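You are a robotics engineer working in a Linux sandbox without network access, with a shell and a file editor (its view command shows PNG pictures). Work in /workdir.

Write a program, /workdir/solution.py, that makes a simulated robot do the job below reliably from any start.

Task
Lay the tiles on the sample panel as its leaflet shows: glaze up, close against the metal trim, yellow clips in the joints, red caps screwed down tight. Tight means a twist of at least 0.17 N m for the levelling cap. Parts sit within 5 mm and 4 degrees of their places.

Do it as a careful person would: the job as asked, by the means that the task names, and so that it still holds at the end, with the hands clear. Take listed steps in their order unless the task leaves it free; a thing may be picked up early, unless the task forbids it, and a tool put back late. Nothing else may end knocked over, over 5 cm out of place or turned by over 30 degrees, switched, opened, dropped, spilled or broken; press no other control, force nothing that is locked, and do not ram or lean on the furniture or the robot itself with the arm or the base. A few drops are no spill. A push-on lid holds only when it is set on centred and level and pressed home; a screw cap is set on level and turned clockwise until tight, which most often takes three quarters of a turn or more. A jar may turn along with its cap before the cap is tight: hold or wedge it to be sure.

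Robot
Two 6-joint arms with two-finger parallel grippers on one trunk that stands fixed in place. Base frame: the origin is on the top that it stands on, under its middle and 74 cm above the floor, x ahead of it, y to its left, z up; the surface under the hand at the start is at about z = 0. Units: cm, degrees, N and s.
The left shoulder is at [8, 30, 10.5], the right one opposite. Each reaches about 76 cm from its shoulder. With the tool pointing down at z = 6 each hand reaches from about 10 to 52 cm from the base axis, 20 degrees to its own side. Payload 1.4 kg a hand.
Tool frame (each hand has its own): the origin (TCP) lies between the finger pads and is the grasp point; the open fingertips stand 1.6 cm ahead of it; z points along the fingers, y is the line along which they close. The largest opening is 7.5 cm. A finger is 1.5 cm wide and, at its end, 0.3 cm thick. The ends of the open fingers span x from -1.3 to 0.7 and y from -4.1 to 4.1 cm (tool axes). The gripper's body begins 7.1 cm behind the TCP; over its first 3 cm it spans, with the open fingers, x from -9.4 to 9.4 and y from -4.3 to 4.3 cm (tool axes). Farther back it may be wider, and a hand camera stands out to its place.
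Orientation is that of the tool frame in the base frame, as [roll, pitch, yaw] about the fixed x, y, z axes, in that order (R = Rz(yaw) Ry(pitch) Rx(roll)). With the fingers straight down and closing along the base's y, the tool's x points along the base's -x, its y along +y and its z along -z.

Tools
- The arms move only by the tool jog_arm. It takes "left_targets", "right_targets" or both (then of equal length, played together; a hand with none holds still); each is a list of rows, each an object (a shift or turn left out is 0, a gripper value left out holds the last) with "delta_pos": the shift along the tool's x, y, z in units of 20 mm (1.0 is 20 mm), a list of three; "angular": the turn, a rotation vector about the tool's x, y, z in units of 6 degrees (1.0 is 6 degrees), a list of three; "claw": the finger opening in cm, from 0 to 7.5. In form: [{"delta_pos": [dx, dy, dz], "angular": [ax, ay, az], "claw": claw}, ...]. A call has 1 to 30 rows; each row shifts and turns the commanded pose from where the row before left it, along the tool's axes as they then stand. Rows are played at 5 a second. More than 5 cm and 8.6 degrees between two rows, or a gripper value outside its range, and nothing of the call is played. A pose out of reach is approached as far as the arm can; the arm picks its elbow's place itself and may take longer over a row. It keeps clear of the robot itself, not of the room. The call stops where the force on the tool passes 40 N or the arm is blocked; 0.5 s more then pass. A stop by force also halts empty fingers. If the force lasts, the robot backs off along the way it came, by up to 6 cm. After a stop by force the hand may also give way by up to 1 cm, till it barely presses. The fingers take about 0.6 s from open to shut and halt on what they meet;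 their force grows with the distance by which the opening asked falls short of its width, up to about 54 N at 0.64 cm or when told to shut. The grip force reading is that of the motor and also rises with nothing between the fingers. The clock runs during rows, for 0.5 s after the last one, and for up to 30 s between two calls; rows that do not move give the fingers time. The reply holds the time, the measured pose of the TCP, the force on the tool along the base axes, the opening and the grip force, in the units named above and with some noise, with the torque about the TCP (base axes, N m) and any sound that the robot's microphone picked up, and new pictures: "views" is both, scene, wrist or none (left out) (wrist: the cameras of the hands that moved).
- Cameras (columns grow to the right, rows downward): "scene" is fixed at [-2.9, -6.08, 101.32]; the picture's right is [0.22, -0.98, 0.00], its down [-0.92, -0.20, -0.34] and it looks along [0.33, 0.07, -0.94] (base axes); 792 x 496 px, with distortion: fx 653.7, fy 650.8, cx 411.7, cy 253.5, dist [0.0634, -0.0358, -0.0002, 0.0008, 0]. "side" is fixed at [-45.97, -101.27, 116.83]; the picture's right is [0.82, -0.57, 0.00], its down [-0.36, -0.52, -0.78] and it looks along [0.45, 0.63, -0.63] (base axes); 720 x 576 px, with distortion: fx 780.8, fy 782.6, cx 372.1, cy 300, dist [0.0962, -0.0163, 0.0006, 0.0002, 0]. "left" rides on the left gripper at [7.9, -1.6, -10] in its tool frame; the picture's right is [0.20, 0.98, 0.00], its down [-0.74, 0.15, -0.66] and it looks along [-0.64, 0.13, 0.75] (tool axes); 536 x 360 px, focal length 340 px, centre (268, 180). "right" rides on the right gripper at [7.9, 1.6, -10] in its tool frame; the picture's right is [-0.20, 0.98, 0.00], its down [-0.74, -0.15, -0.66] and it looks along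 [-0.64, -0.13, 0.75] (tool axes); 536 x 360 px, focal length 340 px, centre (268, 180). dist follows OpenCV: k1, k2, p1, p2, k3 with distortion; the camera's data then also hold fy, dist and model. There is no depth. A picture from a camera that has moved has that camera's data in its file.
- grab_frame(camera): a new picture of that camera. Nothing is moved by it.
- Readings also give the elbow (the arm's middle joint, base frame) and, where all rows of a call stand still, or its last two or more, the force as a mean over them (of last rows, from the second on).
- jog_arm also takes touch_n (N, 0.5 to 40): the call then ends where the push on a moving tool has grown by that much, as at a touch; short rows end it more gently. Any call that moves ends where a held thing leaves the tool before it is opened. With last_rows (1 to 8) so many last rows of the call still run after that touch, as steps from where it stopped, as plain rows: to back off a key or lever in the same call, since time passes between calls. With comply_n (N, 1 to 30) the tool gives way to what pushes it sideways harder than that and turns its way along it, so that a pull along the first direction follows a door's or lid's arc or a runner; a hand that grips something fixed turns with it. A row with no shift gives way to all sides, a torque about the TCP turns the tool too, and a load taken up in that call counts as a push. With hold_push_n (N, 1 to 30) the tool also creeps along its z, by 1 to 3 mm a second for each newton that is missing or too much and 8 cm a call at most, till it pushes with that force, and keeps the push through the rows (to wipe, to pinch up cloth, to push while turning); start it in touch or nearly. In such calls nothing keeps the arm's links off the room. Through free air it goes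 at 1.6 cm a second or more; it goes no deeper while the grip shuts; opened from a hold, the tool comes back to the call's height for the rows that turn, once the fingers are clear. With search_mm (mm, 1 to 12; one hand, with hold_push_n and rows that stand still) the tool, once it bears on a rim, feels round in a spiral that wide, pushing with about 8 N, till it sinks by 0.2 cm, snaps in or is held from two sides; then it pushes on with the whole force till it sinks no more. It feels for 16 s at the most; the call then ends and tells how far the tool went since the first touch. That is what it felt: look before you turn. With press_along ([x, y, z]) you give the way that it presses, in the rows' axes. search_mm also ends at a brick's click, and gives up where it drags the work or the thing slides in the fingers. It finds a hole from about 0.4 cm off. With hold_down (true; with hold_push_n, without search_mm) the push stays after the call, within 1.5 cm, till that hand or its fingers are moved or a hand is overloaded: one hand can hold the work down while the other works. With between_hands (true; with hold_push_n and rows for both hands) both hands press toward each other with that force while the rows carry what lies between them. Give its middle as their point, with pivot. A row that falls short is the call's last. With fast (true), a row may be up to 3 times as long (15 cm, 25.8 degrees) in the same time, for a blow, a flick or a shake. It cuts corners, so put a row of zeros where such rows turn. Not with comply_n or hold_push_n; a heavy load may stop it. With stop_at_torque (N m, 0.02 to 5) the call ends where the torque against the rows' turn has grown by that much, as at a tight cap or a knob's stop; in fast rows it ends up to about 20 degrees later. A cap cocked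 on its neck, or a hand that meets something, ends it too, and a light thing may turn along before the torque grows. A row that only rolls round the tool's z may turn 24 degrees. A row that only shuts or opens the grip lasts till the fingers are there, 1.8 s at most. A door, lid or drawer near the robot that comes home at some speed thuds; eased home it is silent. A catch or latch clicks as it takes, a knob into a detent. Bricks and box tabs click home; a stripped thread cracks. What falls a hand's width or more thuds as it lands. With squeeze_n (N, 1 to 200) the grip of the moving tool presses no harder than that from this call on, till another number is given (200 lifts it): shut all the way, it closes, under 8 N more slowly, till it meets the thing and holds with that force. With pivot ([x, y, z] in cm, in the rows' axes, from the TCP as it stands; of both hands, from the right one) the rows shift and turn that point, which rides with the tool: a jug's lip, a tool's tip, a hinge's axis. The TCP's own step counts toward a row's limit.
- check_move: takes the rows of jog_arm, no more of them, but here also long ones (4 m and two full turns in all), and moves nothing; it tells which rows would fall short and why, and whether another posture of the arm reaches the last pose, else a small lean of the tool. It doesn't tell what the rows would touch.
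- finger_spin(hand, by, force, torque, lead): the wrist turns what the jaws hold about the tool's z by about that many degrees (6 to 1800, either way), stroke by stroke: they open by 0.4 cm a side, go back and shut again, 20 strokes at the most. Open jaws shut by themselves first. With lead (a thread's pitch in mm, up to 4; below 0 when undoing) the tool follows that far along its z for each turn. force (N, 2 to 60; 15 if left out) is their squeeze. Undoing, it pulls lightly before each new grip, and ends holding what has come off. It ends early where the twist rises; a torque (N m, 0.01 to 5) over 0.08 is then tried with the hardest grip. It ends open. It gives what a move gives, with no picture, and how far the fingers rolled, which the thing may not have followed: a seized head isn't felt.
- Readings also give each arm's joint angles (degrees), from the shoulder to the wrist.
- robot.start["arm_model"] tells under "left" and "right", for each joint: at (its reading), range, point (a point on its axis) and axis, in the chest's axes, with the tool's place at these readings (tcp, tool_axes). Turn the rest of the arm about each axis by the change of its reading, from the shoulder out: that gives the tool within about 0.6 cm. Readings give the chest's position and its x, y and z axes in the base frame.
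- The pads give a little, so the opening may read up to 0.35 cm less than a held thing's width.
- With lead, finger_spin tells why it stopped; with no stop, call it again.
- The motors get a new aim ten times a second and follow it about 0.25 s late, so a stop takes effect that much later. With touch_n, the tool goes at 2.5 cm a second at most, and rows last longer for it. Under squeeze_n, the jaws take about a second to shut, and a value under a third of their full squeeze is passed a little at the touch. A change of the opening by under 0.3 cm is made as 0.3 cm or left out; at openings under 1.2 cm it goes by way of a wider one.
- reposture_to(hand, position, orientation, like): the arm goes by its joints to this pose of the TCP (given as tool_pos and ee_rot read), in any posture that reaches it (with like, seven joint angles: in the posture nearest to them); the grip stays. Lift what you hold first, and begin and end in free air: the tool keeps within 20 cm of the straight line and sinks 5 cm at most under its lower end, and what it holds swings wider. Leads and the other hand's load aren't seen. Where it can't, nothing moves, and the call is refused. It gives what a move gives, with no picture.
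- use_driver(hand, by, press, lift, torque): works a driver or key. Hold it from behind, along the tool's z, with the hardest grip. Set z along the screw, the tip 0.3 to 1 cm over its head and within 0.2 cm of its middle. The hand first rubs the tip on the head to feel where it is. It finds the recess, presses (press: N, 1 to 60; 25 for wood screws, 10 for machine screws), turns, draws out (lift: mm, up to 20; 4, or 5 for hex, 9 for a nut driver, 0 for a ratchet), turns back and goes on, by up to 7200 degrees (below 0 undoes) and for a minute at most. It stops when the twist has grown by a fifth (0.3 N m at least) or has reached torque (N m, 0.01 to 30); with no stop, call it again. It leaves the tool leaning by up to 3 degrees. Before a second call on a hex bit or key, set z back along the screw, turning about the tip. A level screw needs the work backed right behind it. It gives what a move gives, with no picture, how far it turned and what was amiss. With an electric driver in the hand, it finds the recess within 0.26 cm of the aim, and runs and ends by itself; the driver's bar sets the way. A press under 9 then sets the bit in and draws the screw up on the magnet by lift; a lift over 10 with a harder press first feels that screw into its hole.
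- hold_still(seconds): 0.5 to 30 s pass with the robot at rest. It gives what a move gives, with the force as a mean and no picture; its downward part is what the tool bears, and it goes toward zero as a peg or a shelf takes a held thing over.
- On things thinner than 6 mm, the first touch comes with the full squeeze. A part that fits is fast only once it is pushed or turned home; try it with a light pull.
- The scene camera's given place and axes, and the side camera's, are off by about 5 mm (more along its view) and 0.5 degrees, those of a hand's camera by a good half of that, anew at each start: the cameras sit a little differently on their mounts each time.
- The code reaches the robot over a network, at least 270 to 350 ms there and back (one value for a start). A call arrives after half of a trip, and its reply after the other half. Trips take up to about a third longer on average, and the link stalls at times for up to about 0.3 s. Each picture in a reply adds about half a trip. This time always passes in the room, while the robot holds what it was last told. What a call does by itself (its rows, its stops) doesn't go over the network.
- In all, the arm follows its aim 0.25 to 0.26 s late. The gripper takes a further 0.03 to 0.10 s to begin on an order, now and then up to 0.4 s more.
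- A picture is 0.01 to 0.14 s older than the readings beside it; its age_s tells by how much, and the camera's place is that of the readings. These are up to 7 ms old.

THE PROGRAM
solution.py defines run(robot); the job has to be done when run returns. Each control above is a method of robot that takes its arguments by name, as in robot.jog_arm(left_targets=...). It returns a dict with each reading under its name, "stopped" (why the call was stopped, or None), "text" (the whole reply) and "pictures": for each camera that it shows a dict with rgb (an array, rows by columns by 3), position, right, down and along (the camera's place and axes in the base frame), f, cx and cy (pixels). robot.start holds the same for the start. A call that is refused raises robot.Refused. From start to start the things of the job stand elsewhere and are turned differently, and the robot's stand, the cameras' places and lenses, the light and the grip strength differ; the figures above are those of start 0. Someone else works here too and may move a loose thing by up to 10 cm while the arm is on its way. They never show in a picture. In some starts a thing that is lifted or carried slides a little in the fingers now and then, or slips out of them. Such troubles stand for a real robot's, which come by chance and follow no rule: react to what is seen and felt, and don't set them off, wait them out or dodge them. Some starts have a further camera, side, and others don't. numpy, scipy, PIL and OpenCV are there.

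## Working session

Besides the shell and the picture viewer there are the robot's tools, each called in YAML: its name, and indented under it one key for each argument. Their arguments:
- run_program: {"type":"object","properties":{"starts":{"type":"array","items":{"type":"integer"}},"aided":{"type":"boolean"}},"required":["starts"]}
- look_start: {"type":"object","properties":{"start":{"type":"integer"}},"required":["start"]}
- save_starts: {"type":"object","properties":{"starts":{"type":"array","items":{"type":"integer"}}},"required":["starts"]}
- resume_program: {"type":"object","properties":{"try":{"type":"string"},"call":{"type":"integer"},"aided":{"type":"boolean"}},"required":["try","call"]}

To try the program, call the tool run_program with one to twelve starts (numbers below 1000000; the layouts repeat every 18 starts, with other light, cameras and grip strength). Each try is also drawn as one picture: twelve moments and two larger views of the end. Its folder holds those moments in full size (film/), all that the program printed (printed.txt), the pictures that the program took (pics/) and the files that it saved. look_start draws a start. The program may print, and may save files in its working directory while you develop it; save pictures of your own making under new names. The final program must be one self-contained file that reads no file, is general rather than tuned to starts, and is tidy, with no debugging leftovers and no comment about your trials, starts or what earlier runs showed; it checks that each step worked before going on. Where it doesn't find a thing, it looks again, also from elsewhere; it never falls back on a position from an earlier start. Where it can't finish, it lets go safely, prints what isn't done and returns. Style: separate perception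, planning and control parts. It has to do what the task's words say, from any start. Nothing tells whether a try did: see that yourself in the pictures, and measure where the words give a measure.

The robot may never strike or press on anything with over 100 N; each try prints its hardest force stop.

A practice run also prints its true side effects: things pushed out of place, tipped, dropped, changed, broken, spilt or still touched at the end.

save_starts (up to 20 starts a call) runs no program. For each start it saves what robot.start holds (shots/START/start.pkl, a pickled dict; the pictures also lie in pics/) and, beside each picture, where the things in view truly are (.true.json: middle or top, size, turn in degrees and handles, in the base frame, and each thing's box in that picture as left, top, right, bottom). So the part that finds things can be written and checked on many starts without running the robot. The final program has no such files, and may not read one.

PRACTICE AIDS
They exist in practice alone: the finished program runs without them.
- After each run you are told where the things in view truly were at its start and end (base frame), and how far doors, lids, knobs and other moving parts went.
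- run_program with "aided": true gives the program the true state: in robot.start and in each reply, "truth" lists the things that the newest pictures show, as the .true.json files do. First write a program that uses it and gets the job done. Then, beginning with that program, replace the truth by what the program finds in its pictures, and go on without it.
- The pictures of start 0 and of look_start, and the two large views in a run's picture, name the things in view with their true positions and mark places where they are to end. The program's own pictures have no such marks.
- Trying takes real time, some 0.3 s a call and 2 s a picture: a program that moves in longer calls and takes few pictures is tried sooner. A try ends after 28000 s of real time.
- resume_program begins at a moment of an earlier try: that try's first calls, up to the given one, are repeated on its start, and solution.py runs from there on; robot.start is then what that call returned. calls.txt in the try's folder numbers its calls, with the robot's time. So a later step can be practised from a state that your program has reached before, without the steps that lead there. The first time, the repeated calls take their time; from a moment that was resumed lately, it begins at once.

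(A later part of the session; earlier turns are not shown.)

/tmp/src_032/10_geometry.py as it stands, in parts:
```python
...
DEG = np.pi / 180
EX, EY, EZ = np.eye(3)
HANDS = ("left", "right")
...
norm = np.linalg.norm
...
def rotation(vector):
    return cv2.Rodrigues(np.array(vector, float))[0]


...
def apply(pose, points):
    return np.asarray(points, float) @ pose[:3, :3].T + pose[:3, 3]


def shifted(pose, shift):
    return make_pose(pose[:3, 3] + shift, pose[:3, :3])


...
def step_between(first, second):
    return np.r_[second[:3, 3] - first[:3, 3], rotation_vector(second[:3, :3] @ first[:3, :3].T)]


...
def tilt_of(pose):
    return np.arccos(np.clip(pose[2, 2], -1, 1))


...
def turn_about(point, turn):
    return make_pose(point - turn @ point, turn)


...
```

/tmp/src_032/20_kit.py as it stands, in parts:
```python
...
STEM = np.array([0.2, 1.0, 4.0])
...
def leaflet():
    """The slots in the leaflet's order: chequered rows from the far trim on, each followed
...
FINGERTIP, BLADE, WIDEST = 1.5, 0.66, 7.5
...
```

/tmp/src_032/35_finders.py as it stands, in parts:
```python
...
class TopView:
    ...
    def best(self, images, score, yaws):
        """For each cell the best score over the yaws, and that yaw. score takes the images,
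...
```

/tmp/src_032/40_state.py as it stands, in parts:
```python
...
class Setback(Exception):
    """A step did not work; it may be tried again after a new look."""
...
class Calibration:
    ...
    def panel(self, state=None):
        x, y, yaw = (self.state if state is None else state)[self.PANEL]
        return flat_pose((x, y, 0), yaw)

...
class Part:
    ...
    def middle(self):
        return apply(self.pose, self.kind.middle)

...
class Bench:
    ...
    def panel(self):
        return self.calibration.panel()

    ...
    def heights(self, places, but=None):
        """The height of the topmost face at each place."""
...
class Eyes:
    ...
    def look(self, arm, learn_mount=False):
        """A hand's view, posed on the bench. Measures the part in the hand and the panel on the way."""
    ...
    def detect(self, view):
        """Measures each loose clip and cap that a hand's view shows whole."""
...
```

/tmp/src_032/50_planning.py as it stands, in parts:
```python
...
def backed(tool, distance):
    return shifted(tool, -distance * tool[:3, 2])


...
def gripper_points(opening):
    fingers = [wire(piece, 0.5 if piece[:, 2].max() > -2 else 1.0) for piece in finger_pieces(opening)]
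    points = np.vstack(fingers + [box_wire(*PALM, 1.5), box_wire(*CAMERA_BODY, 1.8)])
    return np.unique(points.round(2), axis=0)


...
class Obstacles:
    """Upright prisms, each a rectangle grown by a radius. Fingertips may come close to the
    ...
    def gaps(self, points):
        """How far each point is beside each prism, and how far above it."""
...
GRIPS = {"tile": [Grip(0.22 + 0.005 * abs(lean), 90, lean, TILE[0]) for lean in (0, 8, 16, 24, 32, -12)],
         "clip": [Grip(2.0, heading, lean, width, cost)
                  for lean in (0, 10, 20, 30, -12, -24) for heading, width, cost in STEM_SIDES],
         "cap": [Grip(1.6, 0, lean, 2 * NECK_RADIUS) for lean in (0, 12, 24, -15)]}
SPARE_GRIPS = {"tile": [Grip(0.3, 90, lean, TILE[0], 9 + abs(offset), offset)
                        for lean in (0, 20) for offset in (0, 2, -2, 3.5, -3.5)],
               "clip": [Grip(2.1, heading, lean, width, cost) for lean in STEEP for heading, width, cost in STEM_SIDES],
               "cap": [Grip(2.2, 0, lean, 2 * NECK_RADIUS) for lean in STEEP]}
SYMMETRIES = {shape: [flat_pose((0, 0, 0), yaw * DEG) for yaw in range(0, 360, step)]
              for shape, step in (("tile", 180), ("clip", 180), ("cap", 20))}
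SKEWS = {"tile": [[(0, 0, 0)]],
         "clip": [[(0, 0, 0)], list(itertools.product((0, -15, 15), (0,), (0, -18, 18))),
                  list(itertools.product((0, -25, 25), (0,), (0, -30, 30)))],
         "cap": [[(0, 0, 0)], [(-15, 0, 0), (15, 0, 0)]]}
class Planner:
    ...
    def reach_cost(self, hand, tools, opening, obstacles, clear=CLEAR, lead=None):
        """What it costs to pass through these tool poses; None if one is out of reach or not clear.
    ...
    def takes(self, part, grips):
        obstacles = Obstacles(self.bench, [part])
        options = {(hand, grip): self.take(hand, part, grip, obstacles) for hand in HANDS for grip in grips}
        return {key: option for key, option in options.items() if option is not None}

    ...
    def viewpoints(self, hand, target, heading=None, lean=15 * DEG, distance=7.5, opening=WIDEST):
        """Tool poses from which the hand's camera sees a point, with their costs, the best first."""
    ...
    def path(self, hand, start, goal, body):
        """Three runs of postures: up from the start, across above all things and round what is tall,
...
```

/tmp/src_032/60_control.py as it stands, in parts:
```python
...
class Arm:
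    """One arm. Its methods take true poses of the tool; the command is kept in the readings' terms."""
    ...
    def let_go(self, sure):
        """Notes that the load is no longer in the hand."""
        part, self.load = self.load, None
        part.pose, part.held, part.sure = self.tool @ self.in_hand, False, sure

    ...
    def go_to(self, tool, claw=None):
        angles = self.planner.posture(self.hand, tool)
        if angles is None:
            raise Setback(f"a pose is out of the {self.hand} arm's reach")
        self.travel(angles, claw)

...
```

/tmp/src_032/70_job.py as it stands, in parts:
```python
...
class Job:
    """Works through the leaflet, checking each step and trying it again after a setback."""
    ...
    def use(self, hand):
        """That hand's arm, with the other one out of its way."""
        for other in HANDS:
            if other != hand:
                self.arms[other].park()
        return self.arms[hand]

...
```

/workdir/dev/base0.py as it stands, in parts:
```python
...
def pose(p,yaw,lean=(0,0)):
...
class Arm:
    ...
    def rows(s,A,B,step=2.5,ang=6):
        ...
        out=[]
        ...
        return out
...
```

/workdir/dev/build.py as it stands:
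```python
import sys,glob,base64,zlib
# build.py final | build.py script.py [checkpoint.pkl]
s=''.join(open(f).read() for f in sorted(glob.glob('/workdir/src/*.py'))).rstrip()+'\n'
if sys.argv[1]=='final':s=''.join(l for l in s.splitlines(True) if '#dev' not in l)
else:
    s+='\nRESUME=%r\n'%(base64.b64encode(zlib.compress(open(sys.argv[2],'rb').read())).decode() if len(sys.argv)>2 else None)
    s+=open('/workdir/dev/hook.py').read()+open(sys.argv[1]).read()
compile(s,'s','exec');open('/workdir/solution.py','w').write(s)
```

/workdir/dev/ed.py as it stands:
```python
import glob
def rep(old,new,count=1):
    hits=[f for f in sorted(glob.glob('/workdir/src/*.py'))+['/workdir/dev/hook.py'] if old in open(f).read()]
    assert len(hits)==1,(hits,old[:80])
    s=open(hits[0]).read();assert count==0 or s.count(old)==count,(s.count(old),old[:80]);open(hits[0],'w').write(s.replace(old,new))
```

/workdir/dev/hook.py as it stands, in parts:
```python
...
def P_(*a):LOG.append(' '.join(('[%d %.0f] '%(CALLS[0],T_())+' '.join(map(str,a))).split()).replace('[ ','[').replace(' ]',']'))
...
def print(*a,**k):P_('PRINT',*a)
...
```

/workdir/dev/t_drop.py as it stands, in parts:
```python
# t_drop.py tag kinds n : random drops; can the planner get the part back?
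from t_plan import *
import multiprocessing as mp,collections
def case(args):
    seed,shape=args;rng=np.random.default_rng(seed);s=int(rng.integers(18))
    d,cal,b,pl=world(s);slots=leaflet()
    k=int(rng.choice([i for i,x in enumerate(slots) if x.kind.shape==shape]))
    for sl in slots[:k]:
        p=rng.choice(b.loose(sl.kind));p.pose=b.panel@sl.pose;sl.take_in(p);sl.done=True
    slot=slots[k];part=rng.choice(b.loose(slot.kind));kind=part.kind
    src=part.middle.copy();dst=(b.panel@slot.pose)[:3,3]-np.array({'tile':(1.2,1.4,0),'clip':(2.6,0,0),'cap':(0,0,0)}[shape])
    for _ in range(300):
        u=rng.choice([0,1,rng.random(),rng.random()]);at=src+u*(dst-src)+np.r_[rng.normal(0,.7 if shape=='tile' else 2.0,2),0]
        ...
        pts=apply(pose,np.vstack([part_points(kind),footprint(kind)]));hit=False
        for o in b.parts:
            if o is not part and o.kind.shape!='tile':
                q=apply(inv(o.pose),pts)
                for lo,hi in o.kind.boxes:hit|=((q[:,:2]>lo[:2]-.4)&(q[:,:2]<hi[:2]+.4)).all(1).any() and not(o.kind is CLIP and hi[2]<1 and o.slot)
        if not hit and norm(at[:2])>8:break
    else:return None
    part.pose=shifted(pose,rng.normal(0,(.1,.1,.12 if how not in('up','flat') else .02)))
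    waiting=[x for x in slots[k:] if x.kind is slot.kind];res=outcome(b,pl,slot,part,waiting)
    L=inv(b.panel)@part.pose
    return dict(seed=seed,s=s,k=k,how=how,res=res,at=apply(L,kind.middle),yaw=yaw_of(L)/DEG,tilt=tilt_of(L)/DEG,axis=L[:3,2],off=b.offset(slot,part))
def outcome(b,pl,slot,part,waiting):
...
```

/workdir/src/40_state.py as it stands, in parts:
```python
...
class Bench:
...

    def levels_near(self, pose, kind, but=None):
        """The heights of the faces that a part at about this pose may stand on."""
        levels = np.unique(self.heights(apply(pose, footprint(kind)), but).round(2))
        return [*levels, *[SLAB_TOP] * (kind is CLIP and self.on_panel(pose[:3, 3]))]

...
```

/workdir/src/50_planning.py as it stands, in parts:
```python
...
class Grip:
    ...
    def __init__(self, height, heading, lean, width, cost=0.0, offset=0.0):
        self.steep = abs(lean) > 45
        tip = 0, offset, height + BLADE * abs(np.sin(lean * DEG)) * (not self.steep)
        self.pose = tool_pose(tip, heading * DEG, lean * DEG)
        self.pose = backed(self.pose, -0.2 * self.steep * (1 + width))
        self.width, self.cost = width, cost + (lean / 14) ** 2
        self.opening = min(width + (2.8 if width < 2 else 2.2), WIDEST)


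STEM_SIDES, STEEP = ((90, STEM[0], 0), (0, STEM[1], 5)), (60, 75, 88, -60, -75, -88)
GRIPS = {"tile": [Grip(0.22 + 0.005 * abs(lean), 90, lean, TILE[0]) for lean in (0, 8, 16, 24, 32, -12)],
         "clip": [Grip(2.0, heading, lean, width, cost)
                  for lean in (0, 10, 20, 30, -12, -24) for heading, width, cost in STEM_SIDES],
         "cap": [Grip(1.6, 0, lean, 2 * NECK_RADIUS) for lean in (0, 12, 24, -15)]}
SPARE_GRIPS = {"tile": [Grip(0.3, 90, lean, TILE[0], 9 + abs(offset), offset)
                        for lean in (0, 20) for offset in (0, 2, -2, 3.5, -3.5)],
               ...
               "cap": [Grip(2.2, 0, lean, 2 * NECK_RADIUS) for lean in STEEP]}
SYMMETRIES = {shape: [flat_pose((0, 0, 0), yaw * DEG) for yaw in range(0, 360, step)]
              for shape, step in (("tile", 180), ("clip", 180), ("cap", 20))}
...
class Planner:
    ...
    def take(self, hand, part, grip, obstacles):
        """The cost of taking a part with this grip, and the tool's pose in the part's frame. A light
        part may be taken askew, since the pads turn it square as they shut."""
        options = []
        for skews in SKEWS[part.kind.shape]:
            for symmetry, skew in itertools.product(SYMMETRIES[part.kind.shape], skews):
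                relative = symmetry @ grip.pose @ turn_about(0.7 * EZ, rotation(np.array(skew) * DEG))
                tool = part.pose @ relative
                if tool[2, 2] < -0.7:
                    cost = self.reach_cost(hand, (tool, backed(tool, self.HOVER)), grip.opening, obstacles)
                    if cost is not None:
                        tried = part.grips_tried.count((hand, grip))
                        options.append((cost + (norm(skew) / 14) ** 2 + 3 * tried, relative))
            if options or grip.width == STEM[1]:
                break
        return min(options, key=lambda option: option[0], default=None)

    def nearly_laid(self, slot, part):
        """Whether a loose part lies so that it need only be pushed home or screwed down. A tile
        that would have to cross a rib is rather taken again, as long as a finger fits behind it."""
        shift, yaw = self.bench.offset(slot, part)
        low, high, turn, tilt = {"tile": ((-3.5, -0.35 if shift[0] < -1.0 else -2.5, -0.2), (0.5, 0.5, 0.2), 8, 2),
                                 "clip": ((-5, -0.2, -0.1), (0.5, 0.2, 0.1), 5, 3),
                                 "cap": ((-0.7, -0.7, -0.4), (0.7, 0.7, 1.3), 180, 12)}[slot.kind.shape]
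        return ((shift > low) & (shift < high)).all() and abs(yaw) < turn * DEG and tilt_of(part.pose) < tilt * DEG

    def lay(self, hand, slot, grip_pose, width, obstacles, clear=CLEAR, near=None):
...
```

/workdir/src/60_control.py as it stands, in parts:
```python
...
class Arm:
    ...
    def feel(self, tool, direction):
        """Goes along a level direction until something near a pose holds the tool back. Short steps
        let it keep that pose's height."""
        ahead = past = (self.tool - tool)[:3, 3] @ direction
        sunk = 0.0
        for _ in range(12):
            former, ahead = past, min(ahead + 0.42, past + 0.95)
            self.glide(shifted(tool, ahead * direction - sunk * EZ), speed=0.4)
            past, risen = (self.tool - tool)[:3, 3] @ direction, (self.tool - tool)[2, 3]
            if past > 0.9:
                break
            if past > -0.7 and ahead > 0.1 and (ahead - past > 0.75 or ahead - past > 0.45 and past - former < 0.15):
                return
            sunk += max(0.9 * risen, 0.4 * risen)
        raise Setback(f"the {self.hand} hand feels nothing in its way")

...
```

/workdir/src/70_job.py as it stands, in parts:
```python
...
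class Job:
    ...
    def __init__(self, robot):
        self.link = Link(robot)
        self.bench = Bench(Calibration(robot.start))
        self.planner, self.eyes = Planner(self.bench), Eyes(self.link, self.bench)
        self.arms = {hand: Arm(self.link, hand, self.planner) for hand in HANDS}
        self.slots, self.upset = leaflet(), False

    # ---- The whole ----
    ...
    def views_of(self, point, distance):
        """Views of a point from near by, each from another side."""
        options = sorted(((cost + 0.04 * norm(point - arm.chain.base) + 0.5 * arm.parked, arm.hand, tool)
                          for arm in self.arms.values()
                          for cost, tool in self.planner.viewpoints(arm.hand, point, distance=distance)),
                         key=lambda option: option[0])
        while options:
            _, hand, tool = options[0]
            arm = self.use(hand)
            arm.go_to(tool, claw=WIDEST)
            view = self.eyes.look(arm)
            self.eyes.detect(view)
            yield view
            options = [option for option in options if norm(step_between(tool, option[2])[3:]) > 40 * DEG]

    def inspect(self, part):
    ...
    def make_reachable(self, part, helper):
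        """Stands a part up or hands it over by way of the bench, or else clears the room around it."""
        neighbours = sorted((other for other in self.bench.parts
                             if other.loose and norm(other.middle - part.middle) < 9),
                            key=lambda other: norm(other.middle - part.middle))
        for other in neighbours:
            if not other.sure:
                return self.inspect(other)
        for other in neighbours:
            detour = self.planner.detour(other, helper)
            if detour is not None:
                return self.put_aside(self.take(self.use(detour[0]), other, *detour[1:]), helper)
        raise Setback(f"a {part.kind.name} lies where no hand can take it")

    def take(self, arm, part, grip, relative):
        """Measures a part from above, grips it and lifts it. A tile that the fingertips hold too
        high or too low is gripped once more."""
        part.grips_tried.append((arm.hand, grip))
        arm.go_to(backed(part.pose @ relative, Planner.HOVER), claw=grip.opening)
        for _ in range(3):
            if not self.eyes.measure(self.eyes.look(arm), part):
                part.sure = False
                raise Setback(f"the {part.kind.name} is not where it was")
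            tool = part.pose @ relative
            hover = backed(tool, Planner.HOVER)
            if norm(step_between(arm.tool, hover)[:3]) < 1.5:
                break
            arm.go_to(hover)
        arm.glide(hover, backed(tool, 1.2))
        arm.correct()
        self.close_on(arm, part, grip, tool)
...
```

```bash
cd /workdir/dev; python - <<'E'
s=open('t_drop.py').read()
s=s.replace("def case(args):\n    seed,shape=args;","def make(seed,shape):\n    ")
s=s.replace("    waiting=[x for x in slots[k:] if x.kind is slot.kind];res=outcome(b,pl,slot,part,waiting)\n","    return s,k,how,b,pl,slots,slot,part\ndef case(args):\n    seed,shape=args;m=make(seed,shape)\n    if m is None:return None\n    s,k,how,b,pl,slots,slot,part=m;kind=part.kind\n    waiting=[x for x in slots[k:] if x.kind is slot.kind];res=outcome(b,pl,slot,part,waiting)\n")
open('t_drop.py','w').write(s)
E
cat > t_why.py <<'E'
from t_drop import *
shape=sys.argv[2]
for r in pickle.load(open('drop_%s_%s.pkl'%(sys.argv[1],shape),'rb')):
    if not r['res'].isupper():continue
    s,k,how,b,pl,slots,slot,part=make(r['seed'],shape);ob=Obstacles(b,[part]);best=[]
    for hand in HANDS:
        for g in GRIPS[shape]+SPARE_GRIPS[shape]:
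            for sym,skew in itertools.product(SYMMETRIES[shape],sum(SKEWS[shape],[])):
                tool=part.pose@sym@g.pose@turn_about(.7*EZ,rotation(np.array(skew)*DEG))
                if tool[2,2]>-.7:continue
                if pl.reach_cost(hand,(tool,backed(tool,3.5)),g.opening,ob,-99) is None:continue
                pts=apply(tool,gripper_points(round(g.opening,1)));be,ab=ob.gaps(pts);c=np.maximum(np.where(be>0,be,-9),ab+ob.rows[:,8])
                i,j=np.unravel_index(c.argmin(),c.shape);best.append((c.min(),hand,j,ob.rows[j,7],gripper_points(round(g.opening,1))[i]))
    o=max(best,key=lambda x:x[0],default=None)
    print(r['seed'],np.round(r['at'],1),'base',np.round(part.middle[:2]),np.round(r['axis'],1),'n',len(best),'' if o is None else '%.2f %s obst %d top %.1f at %s'%(o[0],o[1],o[2],o[3],o[4]))
E
for k in clip cap; do OMP_NUM_THREADS=1 python t_why.py a $k > /tmp/why_$k.txt & done; wait; cat /tmp/why_clip.txt /tmp/why_cap.txt; OMP_NUM_THREADS=1 python t_why.py a tile
```

```text
18 [-23.7   7.6   2.1] base [24. 32.] [-0.9  0.1 -0.4] n 9 0.52 left obst 1 top 0.9 at [-0.62 -2.2   1.5 ]
27 [-22.    1.7   2. ] base [25. 26.] [-0.8  0.5 -0.4] n 18 0.52 left obst 1 top 0.9 at [-0.62 -2.2   1.5 ]
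40 [-22.1  14.2   2. ] base [25. 34.] [ 0.7  0.7 -0.2] n 37 0.06 left obst 20 top 2.7 at [-2.12  1.5  -0.24]
44 [-7.4 -6.1  4.6] base [40. 19.] [-0.2 -0.9 -0.4] n 48 0.48 left obst 20 top 4.3 at [0.66 2.2  1.5 ]
50 [-20.1 -16.8   1.9] base [27. 11.] [ 0.3  0.9 -0.2] n 86 -0.76 left obst 6 top 3.4 at [-0.62 -1.5   1.5 ]
51 [-20.8 -13.7   1.9] base [26.  6.] [ 0.9  0.3 -0.4] n 26 -0.11 right obst 6 top 3.4 at [ 0.66 -1.9  -0.39]
62 [-33.8   8.3   1. ] base [13. 23.] [-0.8  0.6 -0.2] n 0 
70 [ -7.4 -19.    4.4] base [40.  6.] [ 0.2 -0.9 -0.4] n 41 0.08 left obst 6 top 3.4 at [-0.62 -2.2   1.5 ]
75 [-15.3  -5.7   4.6] base [32. 19.] [ 0.6 -0.7 -0.4] n 18 0.48 right obst 6 top 3.4 at [0.66 2.2  1.5 ]
76 [-21.9  15.8   2.1] base [25. 36.] [ 0.3  0.9 -0.4] n 28 0.44 left obst 1 top 0.9 at [-0.62  2.2   1.5 ]
86 [-12.7 -10.1   4.1] base [35. 15.] [ 0.8 -0.6 -0.2] n 31 0.06 right obst 6 top 3.4 at [-0.62 -1.8   1.5 ]
87 [-13.1  -7.2   4.5] base [34. 18.] [ 0.8 -0.4 -0.4] n 8 0.02 right obst 22 top 4.3 at [ 0.66 -2.2   1.5 ]
102 [-33.7   8.    1.2] base [13. 33.] [ 0.9  0.3 -0.4] n 2 -0.37 left obst 0 top 0.0 at [-0.62 -2.2   1.5 ]
106 [-29.4 -11.2   0.9] base [18. 14.] [ 0.6  0.8 -0.2] n 95 0.27 left obst 1 top 0.9 at [-0.62 -1.5   1.5 ]
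107 [-33.2  -9.3   1.1] base [14. 15.] [-0.4  0.8 -0.4] n 2 0.42 left obst 0 top 0.0 at [0.66 2.2  1.5 ]
123 [-23.    2.    2.1] base [24. 27.] [-0.9 -0.1 -0.4] n 12 0.33 left obst 26 top 1.0 at [ 0.66 -2.25  1.23]
125 [-36.5   5.1   0.9] base [11. 20.] [-0.6  0.8 -0.2] n 0 
126 [-32.7  -1.7   0.8] base [14. 23.] [-0.9 -0.2 -0.4] n 7 -0.07 right obst 0 top 0.0 at [ 0.66 -2.2   1.5 ]
135 [-33.9  10.2   0.9] base [13. 25.] [-0.9 -0.3 -0.4] n 0 
140 [-20.7  -6.3   2. ] base [26. 19.] [ 0.6 -0.8 -0.2] n 77 0.26 right obst 1 top 0.9 at [0.66 1.8  1.5 ]
143 [-34.7  -6.1   1. ] base [13. 19.] [-0.9  0.3 -0.4] n 11 0.15 left obst 16 top 2.2 at [ 0.66  2.55 -0.39]
149 [-32.   -0.5   0.8] base [15. 24.] [-0.9  0.3 -0.2] n 1 0.11 right obst 0 top 0.0 at [ 0.66 -1.8   1.5 ]
1 [-12.8 -12.    5.9] base [34.  3.] [-0.2  1.  -0.2] n 32 0.01 left obst 29 top 7.1 at [0.34 2.65 1.5 ]
3 [-3.1 -6.4  5.9] base [44. 21.] [-0.9 -0.5 -0.2] n 29 0.09 left obst 25 top 7.1 at [0.34 2.35 1.5 ]
17 [-39.6 -41.7   1.9] base [ 8. -7.] [-0.6  0.8 -0.2] n 10 -0.07 left obst 0 top 0.0 at [0.66 2.65 1.5 ]
29 [-31.2 -26.4   1.4] base [16. -2.] [-1.  -0.2 -0.2] n 43 0.20 left obst 0 top 0.0 at [ 0.66 -2.65  1.5 ]
36 [-21.5 -27.3   2.7] base [26. -7.] [ 0.9 -0.4 -0.2] n 29 0.17 right obst 6 top 3.4 at [ 0.66 -2.8   0.69]
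51 [-38.5 -21.1   1.6] base [ 9. -1.] [-0.9 -0.2 -0.2] n 15 -0.14 right obst 0 top 0.0 at [ 0.66 -2.65  1.5 ]
53 [-21.4 -16.3   2.6] base [26. 18.] [ 0.9  0.3 -0.2] n 17 -0.48 left obst 6 top 3.4 at [-2.78  2.84 -1.01]
54 [-3.2 -6.9  6.1] base [44. 18.] [ 0.6 -0.7 -0.2] n 13 -0.01 right obst 18 top 4.3 at [-0.62 -2.65  1.5 ]
57 [-10.3  -8.1   5.9] base [37. 17.] [ 1.   0.  -0.2] n 3 -1.76 left obst 33 top 7.3 at [-2.95  2.85 -1.2 ]
58 [-22.1 -30.7   2.5] base [25. -6.] [ 0.5 -0.8 -0.2] n 48 0.20 right obst 6 top 3.4 at [ 0.66 -2.9   0.15]
63 [-21.2 -21.3   2.6] base [26. -6.] [ 0.5 -0.9 -0.2] n 48 -0.36 right obst 6 top 3.4 at [-0.62  2.35  1.5 ]
70 [-21.2 -24.7   2.6] base [26.  0.] [ 1.  -0.1 -0.2] n 21 -0.59 right obst 6 top 3.4 at [-1.45  2.35  0.54]
75 [-3.4 -7.8  6. ] base [44. 17.] [ 0.5  0.8 -0.2] n 22 0.15 left obst 31 top 7.1 at [-0.63  3.04 -1.2 ]
77 [-38.7 -33.7   1.4] base [ 8. -9.] [-0.6  0.8 -0.2] n 11 -0.70 left obst 0 top 0.0 at [0.66 2.65 1.5 ]
85 [-5.3 -8.   6. ] base [42. 17.] [ 1.   0.1 -0.2] n 1 -1.46 left obst 29 top 7.1 at [ 0.4   3.13 -1.2 ]
95 [-12.2 -16.6   6. ] base [35. -2.] [ 1.   0.1 -0.2] n 9 0.30 left obst 20 top 4.3 at [-0.62  2.65  1.5 ]
100 [-22.  -12.5   2.4] base [25. 22.] [ 1.   0.2 -0.2] n 18 -0.29 left obst 6 top 3.4 at [-1.78 -2.75  0.15]
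110 [-10.9 -28.3   5.8] base [36. -9.] [-1.   0.2 -0.2] n 53 0.08 left obst 29 top 7.1 at [-0.79  2.66  1.31]
112 [-7.  -3.2  6.2] base [40. 22.] [ 0.6  0.8 -0.2] n 11 0.19 left obst 29 top 7.1 at [ 0.66 -2.35  0.69]
118 [-23.8 -46.9   2.4] base [ 23. -22.] [-0.9 -0.3 -0.2] n 7 -0.23 left obst 1 top 0.9 at [0.66 2.65 1.5 ]
123 [-10.2  -7.5   5.7] base [37. 17.] [ 1.  -0.1 -0.2] n 1 -2.60 right obst 27 top 7.1 at [ 0.66 -2.9   0.15]
131 [-8.9 -8.5  5.8] base [38.  6.] [ 0.6 -0.8 -0.2] n 30 -0.26 right obst 23 top 4.3 at [-0.62 -2.65  1.5 ]
133 [ -5.5 -25.7   5.9] base [42. -1.] [ 0.8  0.6 -0.2] n 14 0.28 left obst 35 top 7.3 at [ 0.66 -3.45 -1.95]
134 [-21.1 -22.5   2.6] base [26.  5.] [ 0.4  0.9 -0.2] n 48 -0.35 left obst 6 top 3.4 at [-0.62 -2.35  1.5 ]
143 [-31.3 -24.4   1.4] base [16.  0.] [-1.  -0.2 -0.2] n 41 -0.40 right obst 0 top 0.0 at [ 0.66 -2.65  1.5 ]
148 [-39.9 -36.4   1.7] base [  7. -12.] [-0.  -1.  -0.2] n 0 
11 [-15.2   9.    2.1] base [32. 34.] [0. 0. 1.] n 31 -0.26 left obst 19 top 2.7 at [ 0.66 -3.9   1.5 ]
16 [-2.5  4.9  2.7] base [45. 30.] [0.2 0.  1. ] n 9 0.05 left obst 6 top 3.4 at [ 0.66 -3.95  1.23]
24 [ -3.8 -23.9   3.8] base [43. -4.] [0. 0. 1.] n 14 0.10 right obst 7 top 4.4 at [-0.62 -3.9   1.5 ]
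30 [ -7.7 -43.4   2.1] base [ 39. -19.] [0. 0. 1.] n 30 0.30 right obst 21 top 2.7 at [ 0.66 -3.95  1.23]
33 [-9.1 -8.6  3.8] base [38. 16.] [0. 0. 1.] n 22 0.27 left obst 19 top 4.3 at [-0.79  3.91  1.31]
68 [-9.  -9.7  3.8] base [38.  5.] [0. 0. 1.] n 22 0.14 left obst 19 top 4.3 at [-0.79  3.91  1.31]
78 [ -2.2 -33.3   3.9] base [45.  2.] [-0.1 -0.3  1. ] n 12 0.93 right obst 6 top 3.4 at [0.34 3.9  1.5 ]
81 [ -8.2 -26.8   3.8] base [39. -2.] [0. 0. 1.] n 24 -0.18 right obst 21 top 4.3 at [ 0.34 -3.9   1.5 ]
85 [-3.8 -8.8  3.8] base [43. 16.] [0. 0. 1.] n 24 -0.30 left obst 7 top 4.4 at [0.66 3.9  1.5 ]
88 [-15.6 -39.7   2.1] base [ 32. -15.] [0. 0. 1.] n 28 -0.26 left obst 22 top 2.7 at [0.66 3.9  1.5 ]
92 [ -9.1 -24.3   3.8] base [38. -9.] [0. 0. 1.] n 22 0.16 right obst 20 top 4.3 at [ 0.66 -3.95  1.23]
104 [-14.4 -24.5   3.8] base [33.  0.] [0. 0. 1.] n 28 0.16 right obst 18 top 4.3 at [ 0.66 -3.95  1.23]
130 [-8.9 -8.9  3.8] base [38. 26.] [0. 0. 1.] n 32 0.20 left obst 19 top 4.3 at [-0.62 -3.9   1.5 ]
135 [-9.3  4.9  2.5] base [38. 20.] [-0.1 -0.1  1. ] n 17 0.11 left obst 6 top 3.4 at [ 0.66 -4.05  0.69]
147 [ -2.6 -41.2   1.5] base [ 45. -16.] [ 0.  -0.2  1. ] n 14 0.25 right obst 1 top 0.9 at [ 0.66 -3.9   1.5 ]
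149 [-4.  -9.5  3.8] base [43. 15.] [0. 0. 1.] n 23 0.24 left obst 7 top 4.4 at [-0.62  3.9   1.5 ]
```

```bash
cd /workdir; python - <<'E'
import sys; sys.path.insert(0,'/workdir/dev')
from ed import rep
rep('''        self.opening = min(width + (2.8 if width < 2 else 2.2), WIDEST)

''','''        self.opening = min(width + (2.8 if width < 2 else 2.2), WIDEST)

    def cramped(self):
        """The same grip for where there is little room: less widely opened and, if steep, less deep."""
        grip = copy.copy(self)
        grip.pose, grip.opening, grip.cost = backed(self.pose, 0.35 * self.steep), self.width + 1.0, self.cost + 8
        return grip

''')
rep('''SYMMETRIES = {shape''','''GRIPS["tile"] += [grip.cramped() for grip in GRIPS["tile"]]
SPARE_GRIPS = {shape: grips + [grip.cramped() for grip in grips] for shape, grips in SPARE_GRIPS.items()}
SYMMETRIES = {shape''')
rep('''        options = []
        for skews in SKEWS[part.kind.shape]:
            for symmetry, skew in itertools.product(SYMMETRIES[part.kind.shape], skews):
                relative = symmetry @ grip.pose @ turn_about(0.7 * EZ, rotation(np.array(skew) * DEG))
                tool = part.pose @ relative
''','''        pose, options = self.bench.unsunk(part), []
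        for skews in SKEWS[part.kind.shape]:
            for symmetry, skew in itertools.product(SYMMETRIES[part.kind.shape], skews):
                relative = symmetry @ grip.pose @ turn_about(0.7 * EZ, rotation(np.array(skew) * DEG))
                tool = pose @ relative
''')
rep('''            if options or grip.width == STEM[1]:
''','''            if options or grip.width == STEM[1] and not grip.steep:
''')
rep('''        low, high, turn, tilt = {"tile": ((-3.5, -0.35 if shift[0] < -1.0 else -2.5, -0.2), (0.5, 0.5, 0.2), 8, 2),''',
'''        low, high, turn, tilt = {"tile": ((-3.5, -2.5, -0.2), (0.5, 0.5, 0.2), 8, 2),''')
rep('''        return ((shift > low) & (shift < high)).all() and abs(yaw) < turn * DEG and tilt_of(part.pose) < tilt * DEG
''','''        near = ((shift > low) & (shift < high)).all() and abs(yaw) < turn * DEG and tilt_of(part.pose) < tilt * DEG
        return near and not (slot.kind.shape == "tile" and shift[1] < -0.35 and self.takes(part, GRIPS["tile"]))
''')
rep('''    def levels_near(self, pose, kind, but=None):''','''    def unsunk(self, part):
        """A part's pose, raised if it was measured a little below all the faces under it."""
        corners = apply(part.pose, part.kind.corners)
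        return shifted(part.pose, np.clip(self.heights(corners, part).min() - corners[:, 2].min(), 0, 0.6) * EZ)

    def levels_near(self, pose, kind, but=None):''')
rep('''        raise Setback(f"a {part.kind.name} lies where no hand can take it")''','''        part.sure = False
        raise Setback(f"a {part.kind.name} lies where no hand can take it")''')
rep('''        self.slots, self.upset = leaflet(), False
''','''        self.slots, self.upset, self.viewed_from = leaflet(), False, []
''')
rep('''        """Views of a point from near by, each from another side."""
        options = sorted(((cost + 0.04 * norm(point - arm.chain.base) + 0.5 * arm.parked, arm.hand, tool)
                          for arm in self.arms.values()
                          for cost, tool in self.planner.viewpoints(arm.hand, point, distance=distance)),
                         key=lambda option: option[0])
        while options:
            _, hand, tool = options[0]
            arm = self.use(hand)
            arm.go_to(tool, claw=WIDEST)
            view = self.eyes.look(arm)
            self.eyes.detect(view)
            yield view
            options = [option for option in options if norm(step_between(tool, option[2])[3:]) > 40 * DEG]
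''','''        """Views of a point from near by, without end, as far as can be from sides not used before."""
        def repeats(tool):
            return sum(norm(point - target) < 2 and norm(step_between(tool, former)[3:]) < 40 * DEG
                       for target, former in self.viewed_from)

        options = [(cost + 0.04 * norm(point - arm.chain.base) + 0.5 * arm.parked, arm.hand, tool)
                   for arm in self.arms.values()
                   for cost, tool in self.planner.viewpoints(arm.hand, point, distance=distance)]
        while options:
            _, hand, tool = min(options, key=lambda option: option[0] + 9 * repeats(option[2]))
            self.viewed_from.append((point, tool))
            arm = self.use(hand)
            arm.go_to(tool, claw=WIDEST)
            view = self.eyes.look(arm)
            self.eyes.detect(view)
            yield view
''')
rep('''        sunk = 0.0
        for _ in range(12):''','''        sunk, stalls = 0.0, 0
        for _ in range(12):''')
rep('''            if past > -0.7 and ahead > 0.1 and (ahead - past > 0.75 or ahead - past > 0.45 and past - former < 0.15):
                return
''','''            stalls = stalls + 1 if ahead - past > 0.85 and past - former < 0.05 else 0
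            resisted = ahead - past > 0.75 or ahead - past > 0.45 and past - former < 0.15
            if stalls > 1 or resisted and past > -0.7 and ahead > 0.1:
                return
''')
E
cd dev; time OMP_NUM_THREADS=1 python t_drop.py b tile,clip,cap 150
```

```text
tile [(('flat', 'NOGRIP'), 1), (('flat', 'detour'), 7), (('flat', 'direct'), 89), (('flat', 'laid'), 15), (('tilted', 'NOSPOT'), 1), (('tilted', 'detour'), 3), (('tilted', 'direct'), 34)] 32s
   11 L 2 slot 0 flat NOGRIP [-15.2   9.    2.1] yaw 2 tilt 0 [-12.7  16.5]
   78 L 13 slot 4 tilted NOSPOT [ -2.2 -33.3   3.9] yaw 167 tilt 16 [  5.6 -25.6]
clip [(('lying', 'NOGRIP'), 4), (('lying', 'detour'), 94), (('up', 'direct'), 52)] 60s
   50 L 14 slot 7 lying NOGRIP [-20.1 -16.8   1.9] yaw 161 tilt 100 [ 0.3  0.9 -0.2]
   51 L 6 slot 7 lying NOGRIP [-20.8 -13.7   1.9] yaw 20 tilt 113 [ 0.9  0.3 -0.4]
   62 L 8 slot 6 lying NOGRIP [-33.8   8.3   1. ] yaw -130 tilt 100 [-0.8  0.6 -0.2]
   125 L 8 slot 7 lying NOGRIP [-36.5   5.1   0.9] yaw -140 tilt 100 [-0.6  0.8 -0.2]
cap [(('lying', 'NOGRIP'), 13), (('lying', 'detour'), 95), (('up', 'direct'), 42)] 94s
   3 L 14 slot 10 lying NOGRIP [-3.1 -6.4  5.9] yaw -61 tilt 102 [-0.9 -0.5 -0.2]
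   53 L 13 slot 10 lying NOGRIP [-21.4 -16.3   2.6] yaw 105 tilt 102 [ 0.9  0.3 -0.2]
   57 L 1 slot 12 lying NOGRIP [-10.3  -8.1   5.9] yaw 90 tilt 102 [ 1.   0.  -0.2]
   63 L 8 slot 12 lying NOGRIP [-21.2 -21.3   2.6] yaw 28 tilt 102 [ 0.5 -0.9 -0.2]
   70 L 11 slot 11 lying NOGRIP [-21.2 -24.7   2.6] yaw 83 tilt 102 [ 1.  -0.1 -0.2]
   77 L 1 slot 13 lying NOGRIP [-38.7 -33.7   1.4] yaw -143 tilt 102 [-0.6  0.8 -0.2]
   85 L 12 slot 10 lying NOGRIP [-5.3 -8.   6. ] yaw 97 tilt 102 [ 1.   0.1 -0.2]
   100 L 13 slot 13 lying NOGRIP [-22.  -12.5   2.4] yaw 103 tilt 102 [ 1.   0.2 -0.2]
   112 L 3 slot 10 lying NOGRIP [-7.  -3.2  6.2] yaw 145 tilt 102 [ 0.6  0.8 -0.2]
   123 L 0 slot 12 lying NOGRIP [-10.2  -7.5   5.7] yaw 83 tilt 102 [ 1.  -0.1 -0.2]
   131 L 8 slot 12 lying NOGRIP [-8.9 -8.5  5.8] yaw 36 tilt 102 [ 0.6 -0.8 -0.2]
   134 L 14 slot 13 lying NOGRIP [-21.1 -22.5   2.6] yaw 153 tilt 102 [ 0.4  0.9 -0.2]
   148 L 1 slot 12 lying NOGRIP [-39.9 -36.4   1.7] yaw -0 tilt 102 [-0.  -1.  -0.2]
real	3m5.629s
user	5m59.971s
sys	0m2.143s
```

```bash
cd /workdir; cat dev/hook.py dev/x1.py; ls dev/x*.py; grep -n "left the tool" runs/032_start1008/calls.txt | cut -c1-200; ls runs/032_start1008; head -5 runs/032_start1008/calls.txt | cut -c1-200
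```

```text
# ---- dev hook ----
import pickle,os,time,traceback,sys,types,base64,zlib
np.set_printoptions(precision=2,suppress=True,linewidth=220)
SHOTS=[];JOB=[None];CALLS=[0];TRACE=[]
def T_():return JOB[0].link.readings.get('time',0)
LOG=[]
def P_(*a):LOG.append(' '.join(('[%d %.0f] '%(CALLS[0],T_())+' '.join(map(str,a))).split()).replace('[ ','[').replace(' ]',']'))
def sdeg(s):return np.r_[s[:3],s[3:]/DEG]
def truth_local(reply,kind,guess):
    th=reply.get('truth') or []
    if isinstance(th,dict):th=th.get('things',[])
    pn=[t for t in th if 'panel' in t['name']]
    if pn:JOB[0].tp=flat_pose((*pn[0]['centre'][:2],0),(pn[0]['yaw']+90)*DEG)@make_pose((8.6,15.3,0))
    c=[t for t in th if kind.name.split()[0] in t['name']]
    if not c or not hasattr(JOB[0],'tp'):return ''
    L=[apply(inv(JOB[0].tp),t['centre']) for t in c];g=apply(inv(JOB[0].bench.panel)@guess,(0,0,kind.corners[:,2].max()/2))
    i=int(np.argmin([norm(l-g) for l in L]));return 'est-true %s true %s yaw %.0f tilt %d'%(g-L[i],L[i],c[i]['yaw'],c[i]['tilt'])
_call=Link.call
def call(self,control,**k):
    CALLS[0]+=1;cm={h:a.command for h,a in JOB[0].arms.items()};r=_call(self,control,**k)
    if r.get('stopped'):P_('STOP',r['stopped'])
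    TRACE.append((CALLS[0],control,k,{a:b for a,b in r.items() if a not in('pictures',)},cm))
    if r.get('pictures'):self.last=r
    return r
Link.call=call
_look=Eyes.look
def look(self,arm,**k):
    before=arm.tool;ih=arm.in_hand.copy();rec=dict(hand=arm.hand,before=before,in_hand0=ih,load=arm.load and arm.load.kind.name,panel0=self.bench.panel,parts=[(p.kind.name,p.pose.copy(),p.sure,p.slot is not None,p.held) for p in self.bench.parts])
    try:v=_look(self,arm,**k)
    finally:
        rec.update(call=CALLS[0],reply=self.link.last,opening=arm.opening,mount=self.mounts.get(arm.hand),tool=arm.tool,panel=self.bench.panel,in_hand=arm.in_hand,angles=arm.angles,reading=arm.reading);SHOTS.append(rec)
    rec['after']=rec['parts'];f=getattr(v,'panel_fit',None);o='look#%d %s'%(len(SHOTS)-1,arm.hand[0])
    if f:o+=' panel %d/%d %s corr %s'%(f.agreed,f.looked,'' if v.shows_panel else 'REJ',sdeg(step_between(inv(rec['panel0'])@before,inv(self.bench.panel)@arm.tool)))
    if arm.load is not None:o+=' | held %d/%d d %s %s'%(v.load_fit.agreed,v.load_fit.looked,sdeg(step_between(ih,arm.in_hand)),truth_local(self.link.last,arm.load.kind,arm.load.pose))
    P_(o);return v
Eyes.look=look
_measure=Eyes.measure
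def measure(self,view,part,*a,**k):
    b=part.pose;ok=_measure(self,view,part,*a,**k);f=view.part_fit;SHOTS[-1]['after']=[(p.kind.name,p.pose.copy(),p.sure,p.slot is not None,p.held) for p in self.bench.parts]
    P_('  measure',part.kind.name,ok,'%d/%d'%(f.agreed,f.looked),'d',sdeg(step_between(b,f.pose)),truth_local(self.link.last,part.kind,f.pose),'tilt %.0f'%(tilt_of(f.pose)/DEG));return ok
Eyes.measure=measure
_locate=Eyes.locate
def locate(self,view,part,*a,**k):
    b=part.pose;sd=_locate(self,view,part,*a,**k);f=view.part_fit;SHOTS[-1]['after']=[(p.kind.name,p.pose.copy(),p.sure,p.slot is not None,p.held) for p in self.bench.parts];e=JOB[0].bench.offset(part.slot,part)
    P_('  locate',part.kind.name,'sd',sd,'%d/%d'%(f.agreed,f.looked),'d',step_between(b,f.pose)[:2],truth_local(self.link.last,part.kind,f.pose),'ERR %s %.1f'%(e[0][:3 if part.kind is CAP else 2],e[1]/DEG));return sd
Eyes.locate=locate
_note=Bench.note
def note(self,kind,pose,sure):
    if sure:P_('  detect',kind.name,pose[:3,3],'tilt %.0f'%(tilt_of(pose)/DEG),truth_local(JOB[0].link.last,kind,pose))
    return _note(self,kind,pose,sure)
Bench.note=note
_adv=Arm.advance
def advance(self,tool,d,*a,**k):
    r=_adv(self,tool,d,*a,**k);P_('  advance short %.2f'%r,'lag',sdeg(step_between(self.reading,self.command)),'F',self.link.readings[self.hand+'_ft_force']);return r
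Arm.advance=advance
_feel=Arm.feel
def feel(self,tool,d):
    _feel(self,tool,d);P_('  feel past %.2f'%((self.tool-tool)[:3,3]@d),'lag',sdeg(step_between(self.reading,self.command))[:3],truth_local(self.link.readings,self.load.kind,self.tool@self.in_hand))
Arm.feel=feel
_relax=Arm.relax
def relax(self,*a,**k):
    P_('  relax lag',sdeg(step_between(self.reading,self.command)),'F',self.link.readings[self.hand+'_ft_force'],'load at',(inv(JOB[0].bench.panel)@self.tool@self.in_hand)[:3,3]);return _relax(self,*a,**k)
Arm.relax=relax
_print=print
def print(*a,**k):P_('PRINT',*a)
_strain=Screwing.strain
def strain(self,*a):
    h=self.heading;r=_strain(self,*a);P_('  strain from %.0f to %.0f turned %.0f peak %.2f'%(h/DEG,self.heading/DEG,self.turned/DEG,r));return r
Screwing.strain=strain
_fill=Job.fill
def fill(self,slot):
    _fill(self,slot);checkpoint(str(slot))
Job.fill=fill
_take=Job.take
def take(self,arm,part,grip,rel):
    P_('take',part.kind.name,arm.hand,part.pose[:3,3],'lean %.0f'%(-np.arcsin(grip.pose[2,0])/DEG),'w',grip.width);return _take(self,arm,part,grip,rel)
Job.take=take
_aside=Job.put_aside
def put_aside(self,arm,h):
    p=arm.load;_aside(self,arm,h);P_('put aside',p.kind.name,p.pose[:3,3],'tilt %.0f'%(tilt_of(p.pose)/DEG))
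Job.put_aside=put_aside
_flp=Eyes.find_loose_parts
def flp(self,view):
    _flp(self,view);P_('scan',' '.join('%s%s(%.0f,%.0f,%.1f)'%(p.kind.name[:2],'' if p.sure else '?',*p.pose[:3,3]) for p in self.bench.parts if p.loose))
Eyes.find_loose_parts=flp
def state_of(job):
    b=job.bench;c=b.calibration
    return dict(calls=CALLS[0],state=c.state,cov=c.covariance,seen=c.last_seen_from,board=b.board,mounts=job.eyes.mounts,given=job.eyes.given_mounts,readings={k:v for k,v in job.link.readings.items() if k not in('pictures','truth')},
      parts=[(KINDS.index(p.kind),{k:v for k,v in vars(p).items() if k not in('kind','slot','grips_tried')},job.slots.index(p.slot) if p.slot else None) for p in b.parts],
      slots=[{k:v for k,v in vars(s).items() if k not in('kind','part','pose','under')} for s in job.slots],
      arms={h:(a.command,a.trim,b.parts.index(a.load) if a.load else None,a.in_hand) for h,a in job.arms.items()},
      start={k:job.link.robot.start[k] for k in('arm_model','chest position','chest axes')} if not hasattr(job,'start0') else job.start0)
def restore(job,d):
    b=job.bench;c=b.calibration;CALLS[0]=d['calls'];job.start0=d['start'];job.eyes.given_mounts=d['given']
    c.state,c.covariance,c.last_seen_from,b.board,job.eyes.mounts=d['state'],d['cov'],d['seen'],d['board'],d['mounts']
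    for s,v in zip(job.slots,d['slots']):vars(s).update(v)
    for k,v,s in d['parts']:
        p=Part(KINDS[k],v['pose']);vars(p).update(v);b.parts.append(p)
        if s is not None:p.slot=job.slots[s];p.slot.part=p;p.slot.done=d['slots'][s].get('done',True)
    for h,(cm,tr,l,ih) in d['arms'].items():
        a=job.arms[h];a.command,a.trim,a.in_hand=cm,tr,ih;a.load=None if l is None else b.parts[l]
def checkpoint(name):
    P_('== checkpoint',name);pickle.dump(state_of(JOB[0]),open('ck_%03d.pkl'%CALLS[0],'wb'))
def make_job(robot):
    d=pickle.loads(zlib.decompress(base64.b64decode(RESUME))) if RESUME else None
    if d:
        for k,v in d['start'].items():robot.start[k]=v
        if 'left' not in (robot.start.get('pictures') or {}) or 'right' not in robot.start['pictures']:
            robot.start['pictures']={h:dict(rgb=np.zeros((9,9,3)),f=1,cx=0,cy=0,right=EX,down=EY,along=EZ,position=EX) for h in HANDS}
        for k,v in d['readings'].items():robot.start.setdefault(k,v)
    job=JOB[0]=Job(robot);job.link.last=robot.start
    if d:restore(job,d)
    return job
def dump():
    open('log.txt','w').write('\n'.join(LOG)+'\n');_print('\n'.join(l[:150] for l in LOG[-1:]));pickle.dump(SHOTS,open('shots.pkl','wb'));pickle.dump(TRACE,open('trace.pkl','wb'))


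def run(robot):
    job=make_job(robot)
    try:
        try:
            if not RESUME:job.persist(job.prepare);checkpoint('prepared')
            for count in range(len(job.slots)):job.persist(job.fill_all,job.slots[:count+1])
        except Setback as s:print('Giving up',s)
        job.leave();print('done',sum(s.done for s in job.slots))
    except Exception:P_(traceback.format_exc())
    dump()
dev/x1.py
dev/x2.py
dev/x3.py
calls.txt
film
film.png
pics
printed.txt
solution.py
1 4.7 s jog_arm
2 8.3 s jog_arm
3 8.6 s grab_frame
4 17.5 s jog_arm
5 17.8 s grab_frame
```

```bash
cd /workdir; cat > dev/x4.py <<'E'
# practice only: lets go of parts on the way, to exercise the recovery
RNG=[None];ARMED=[None];DID=set()
_fill2=Job.fill
def fill2(self,slot):
    i=self.slots.index(slot)
    if RNG[0] is None:RNG[0]=np.random.default_rng(int(abs(self.bench.panel[1,3])*1e4))
    ARMED[0]=None
    if i not in DID:
        DID.add(i);u=RNG[0].random()
        if u<.33:ARMED[0]='ribs' if slot.kind.shape=='tile' and u<.14 else 'air'
    _fill2(self,slot)
Job.fill=fill2
_play=Arm.play
def play(self,commands,claw=None,claw_row=0,**o):
    if ARMED[0]=='air' and self.load is not None and len(commands)>9 and sys._getframe(4).f_code.co_name=='bring':
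        ARMED[0]=None;k=int(RNG[0].integers(3,len(commands)));P_('TESTDROP',self.load.kind.name,k,len(commands))
        _play(self,commands[:k],min(self.opening+1.2,WIDEST),max(0,k-2));self.command=self.reading
        if self.load is not None:self.let_go(sure=False)
        return 'test: the held thing left the tool'
    return _play(self,commands,claw,claw_row,**o)
Arm.play=play
_feel2=Arm.feel
def feel2(self,tool,d):
    if ARMED[0]=='ribs':
        ARMED[0]=None;P_('TESTDROP on ribs');self.grip(5.7);self.let_go(sure=False);raise Setback('test drop')
    return _feel2(self,tool,d)
Arm.feel=feel2
E
cat dev/x1.py >> dev/x4.py; python dev/build.py dev/x4.py
```

```text
(no output)
```

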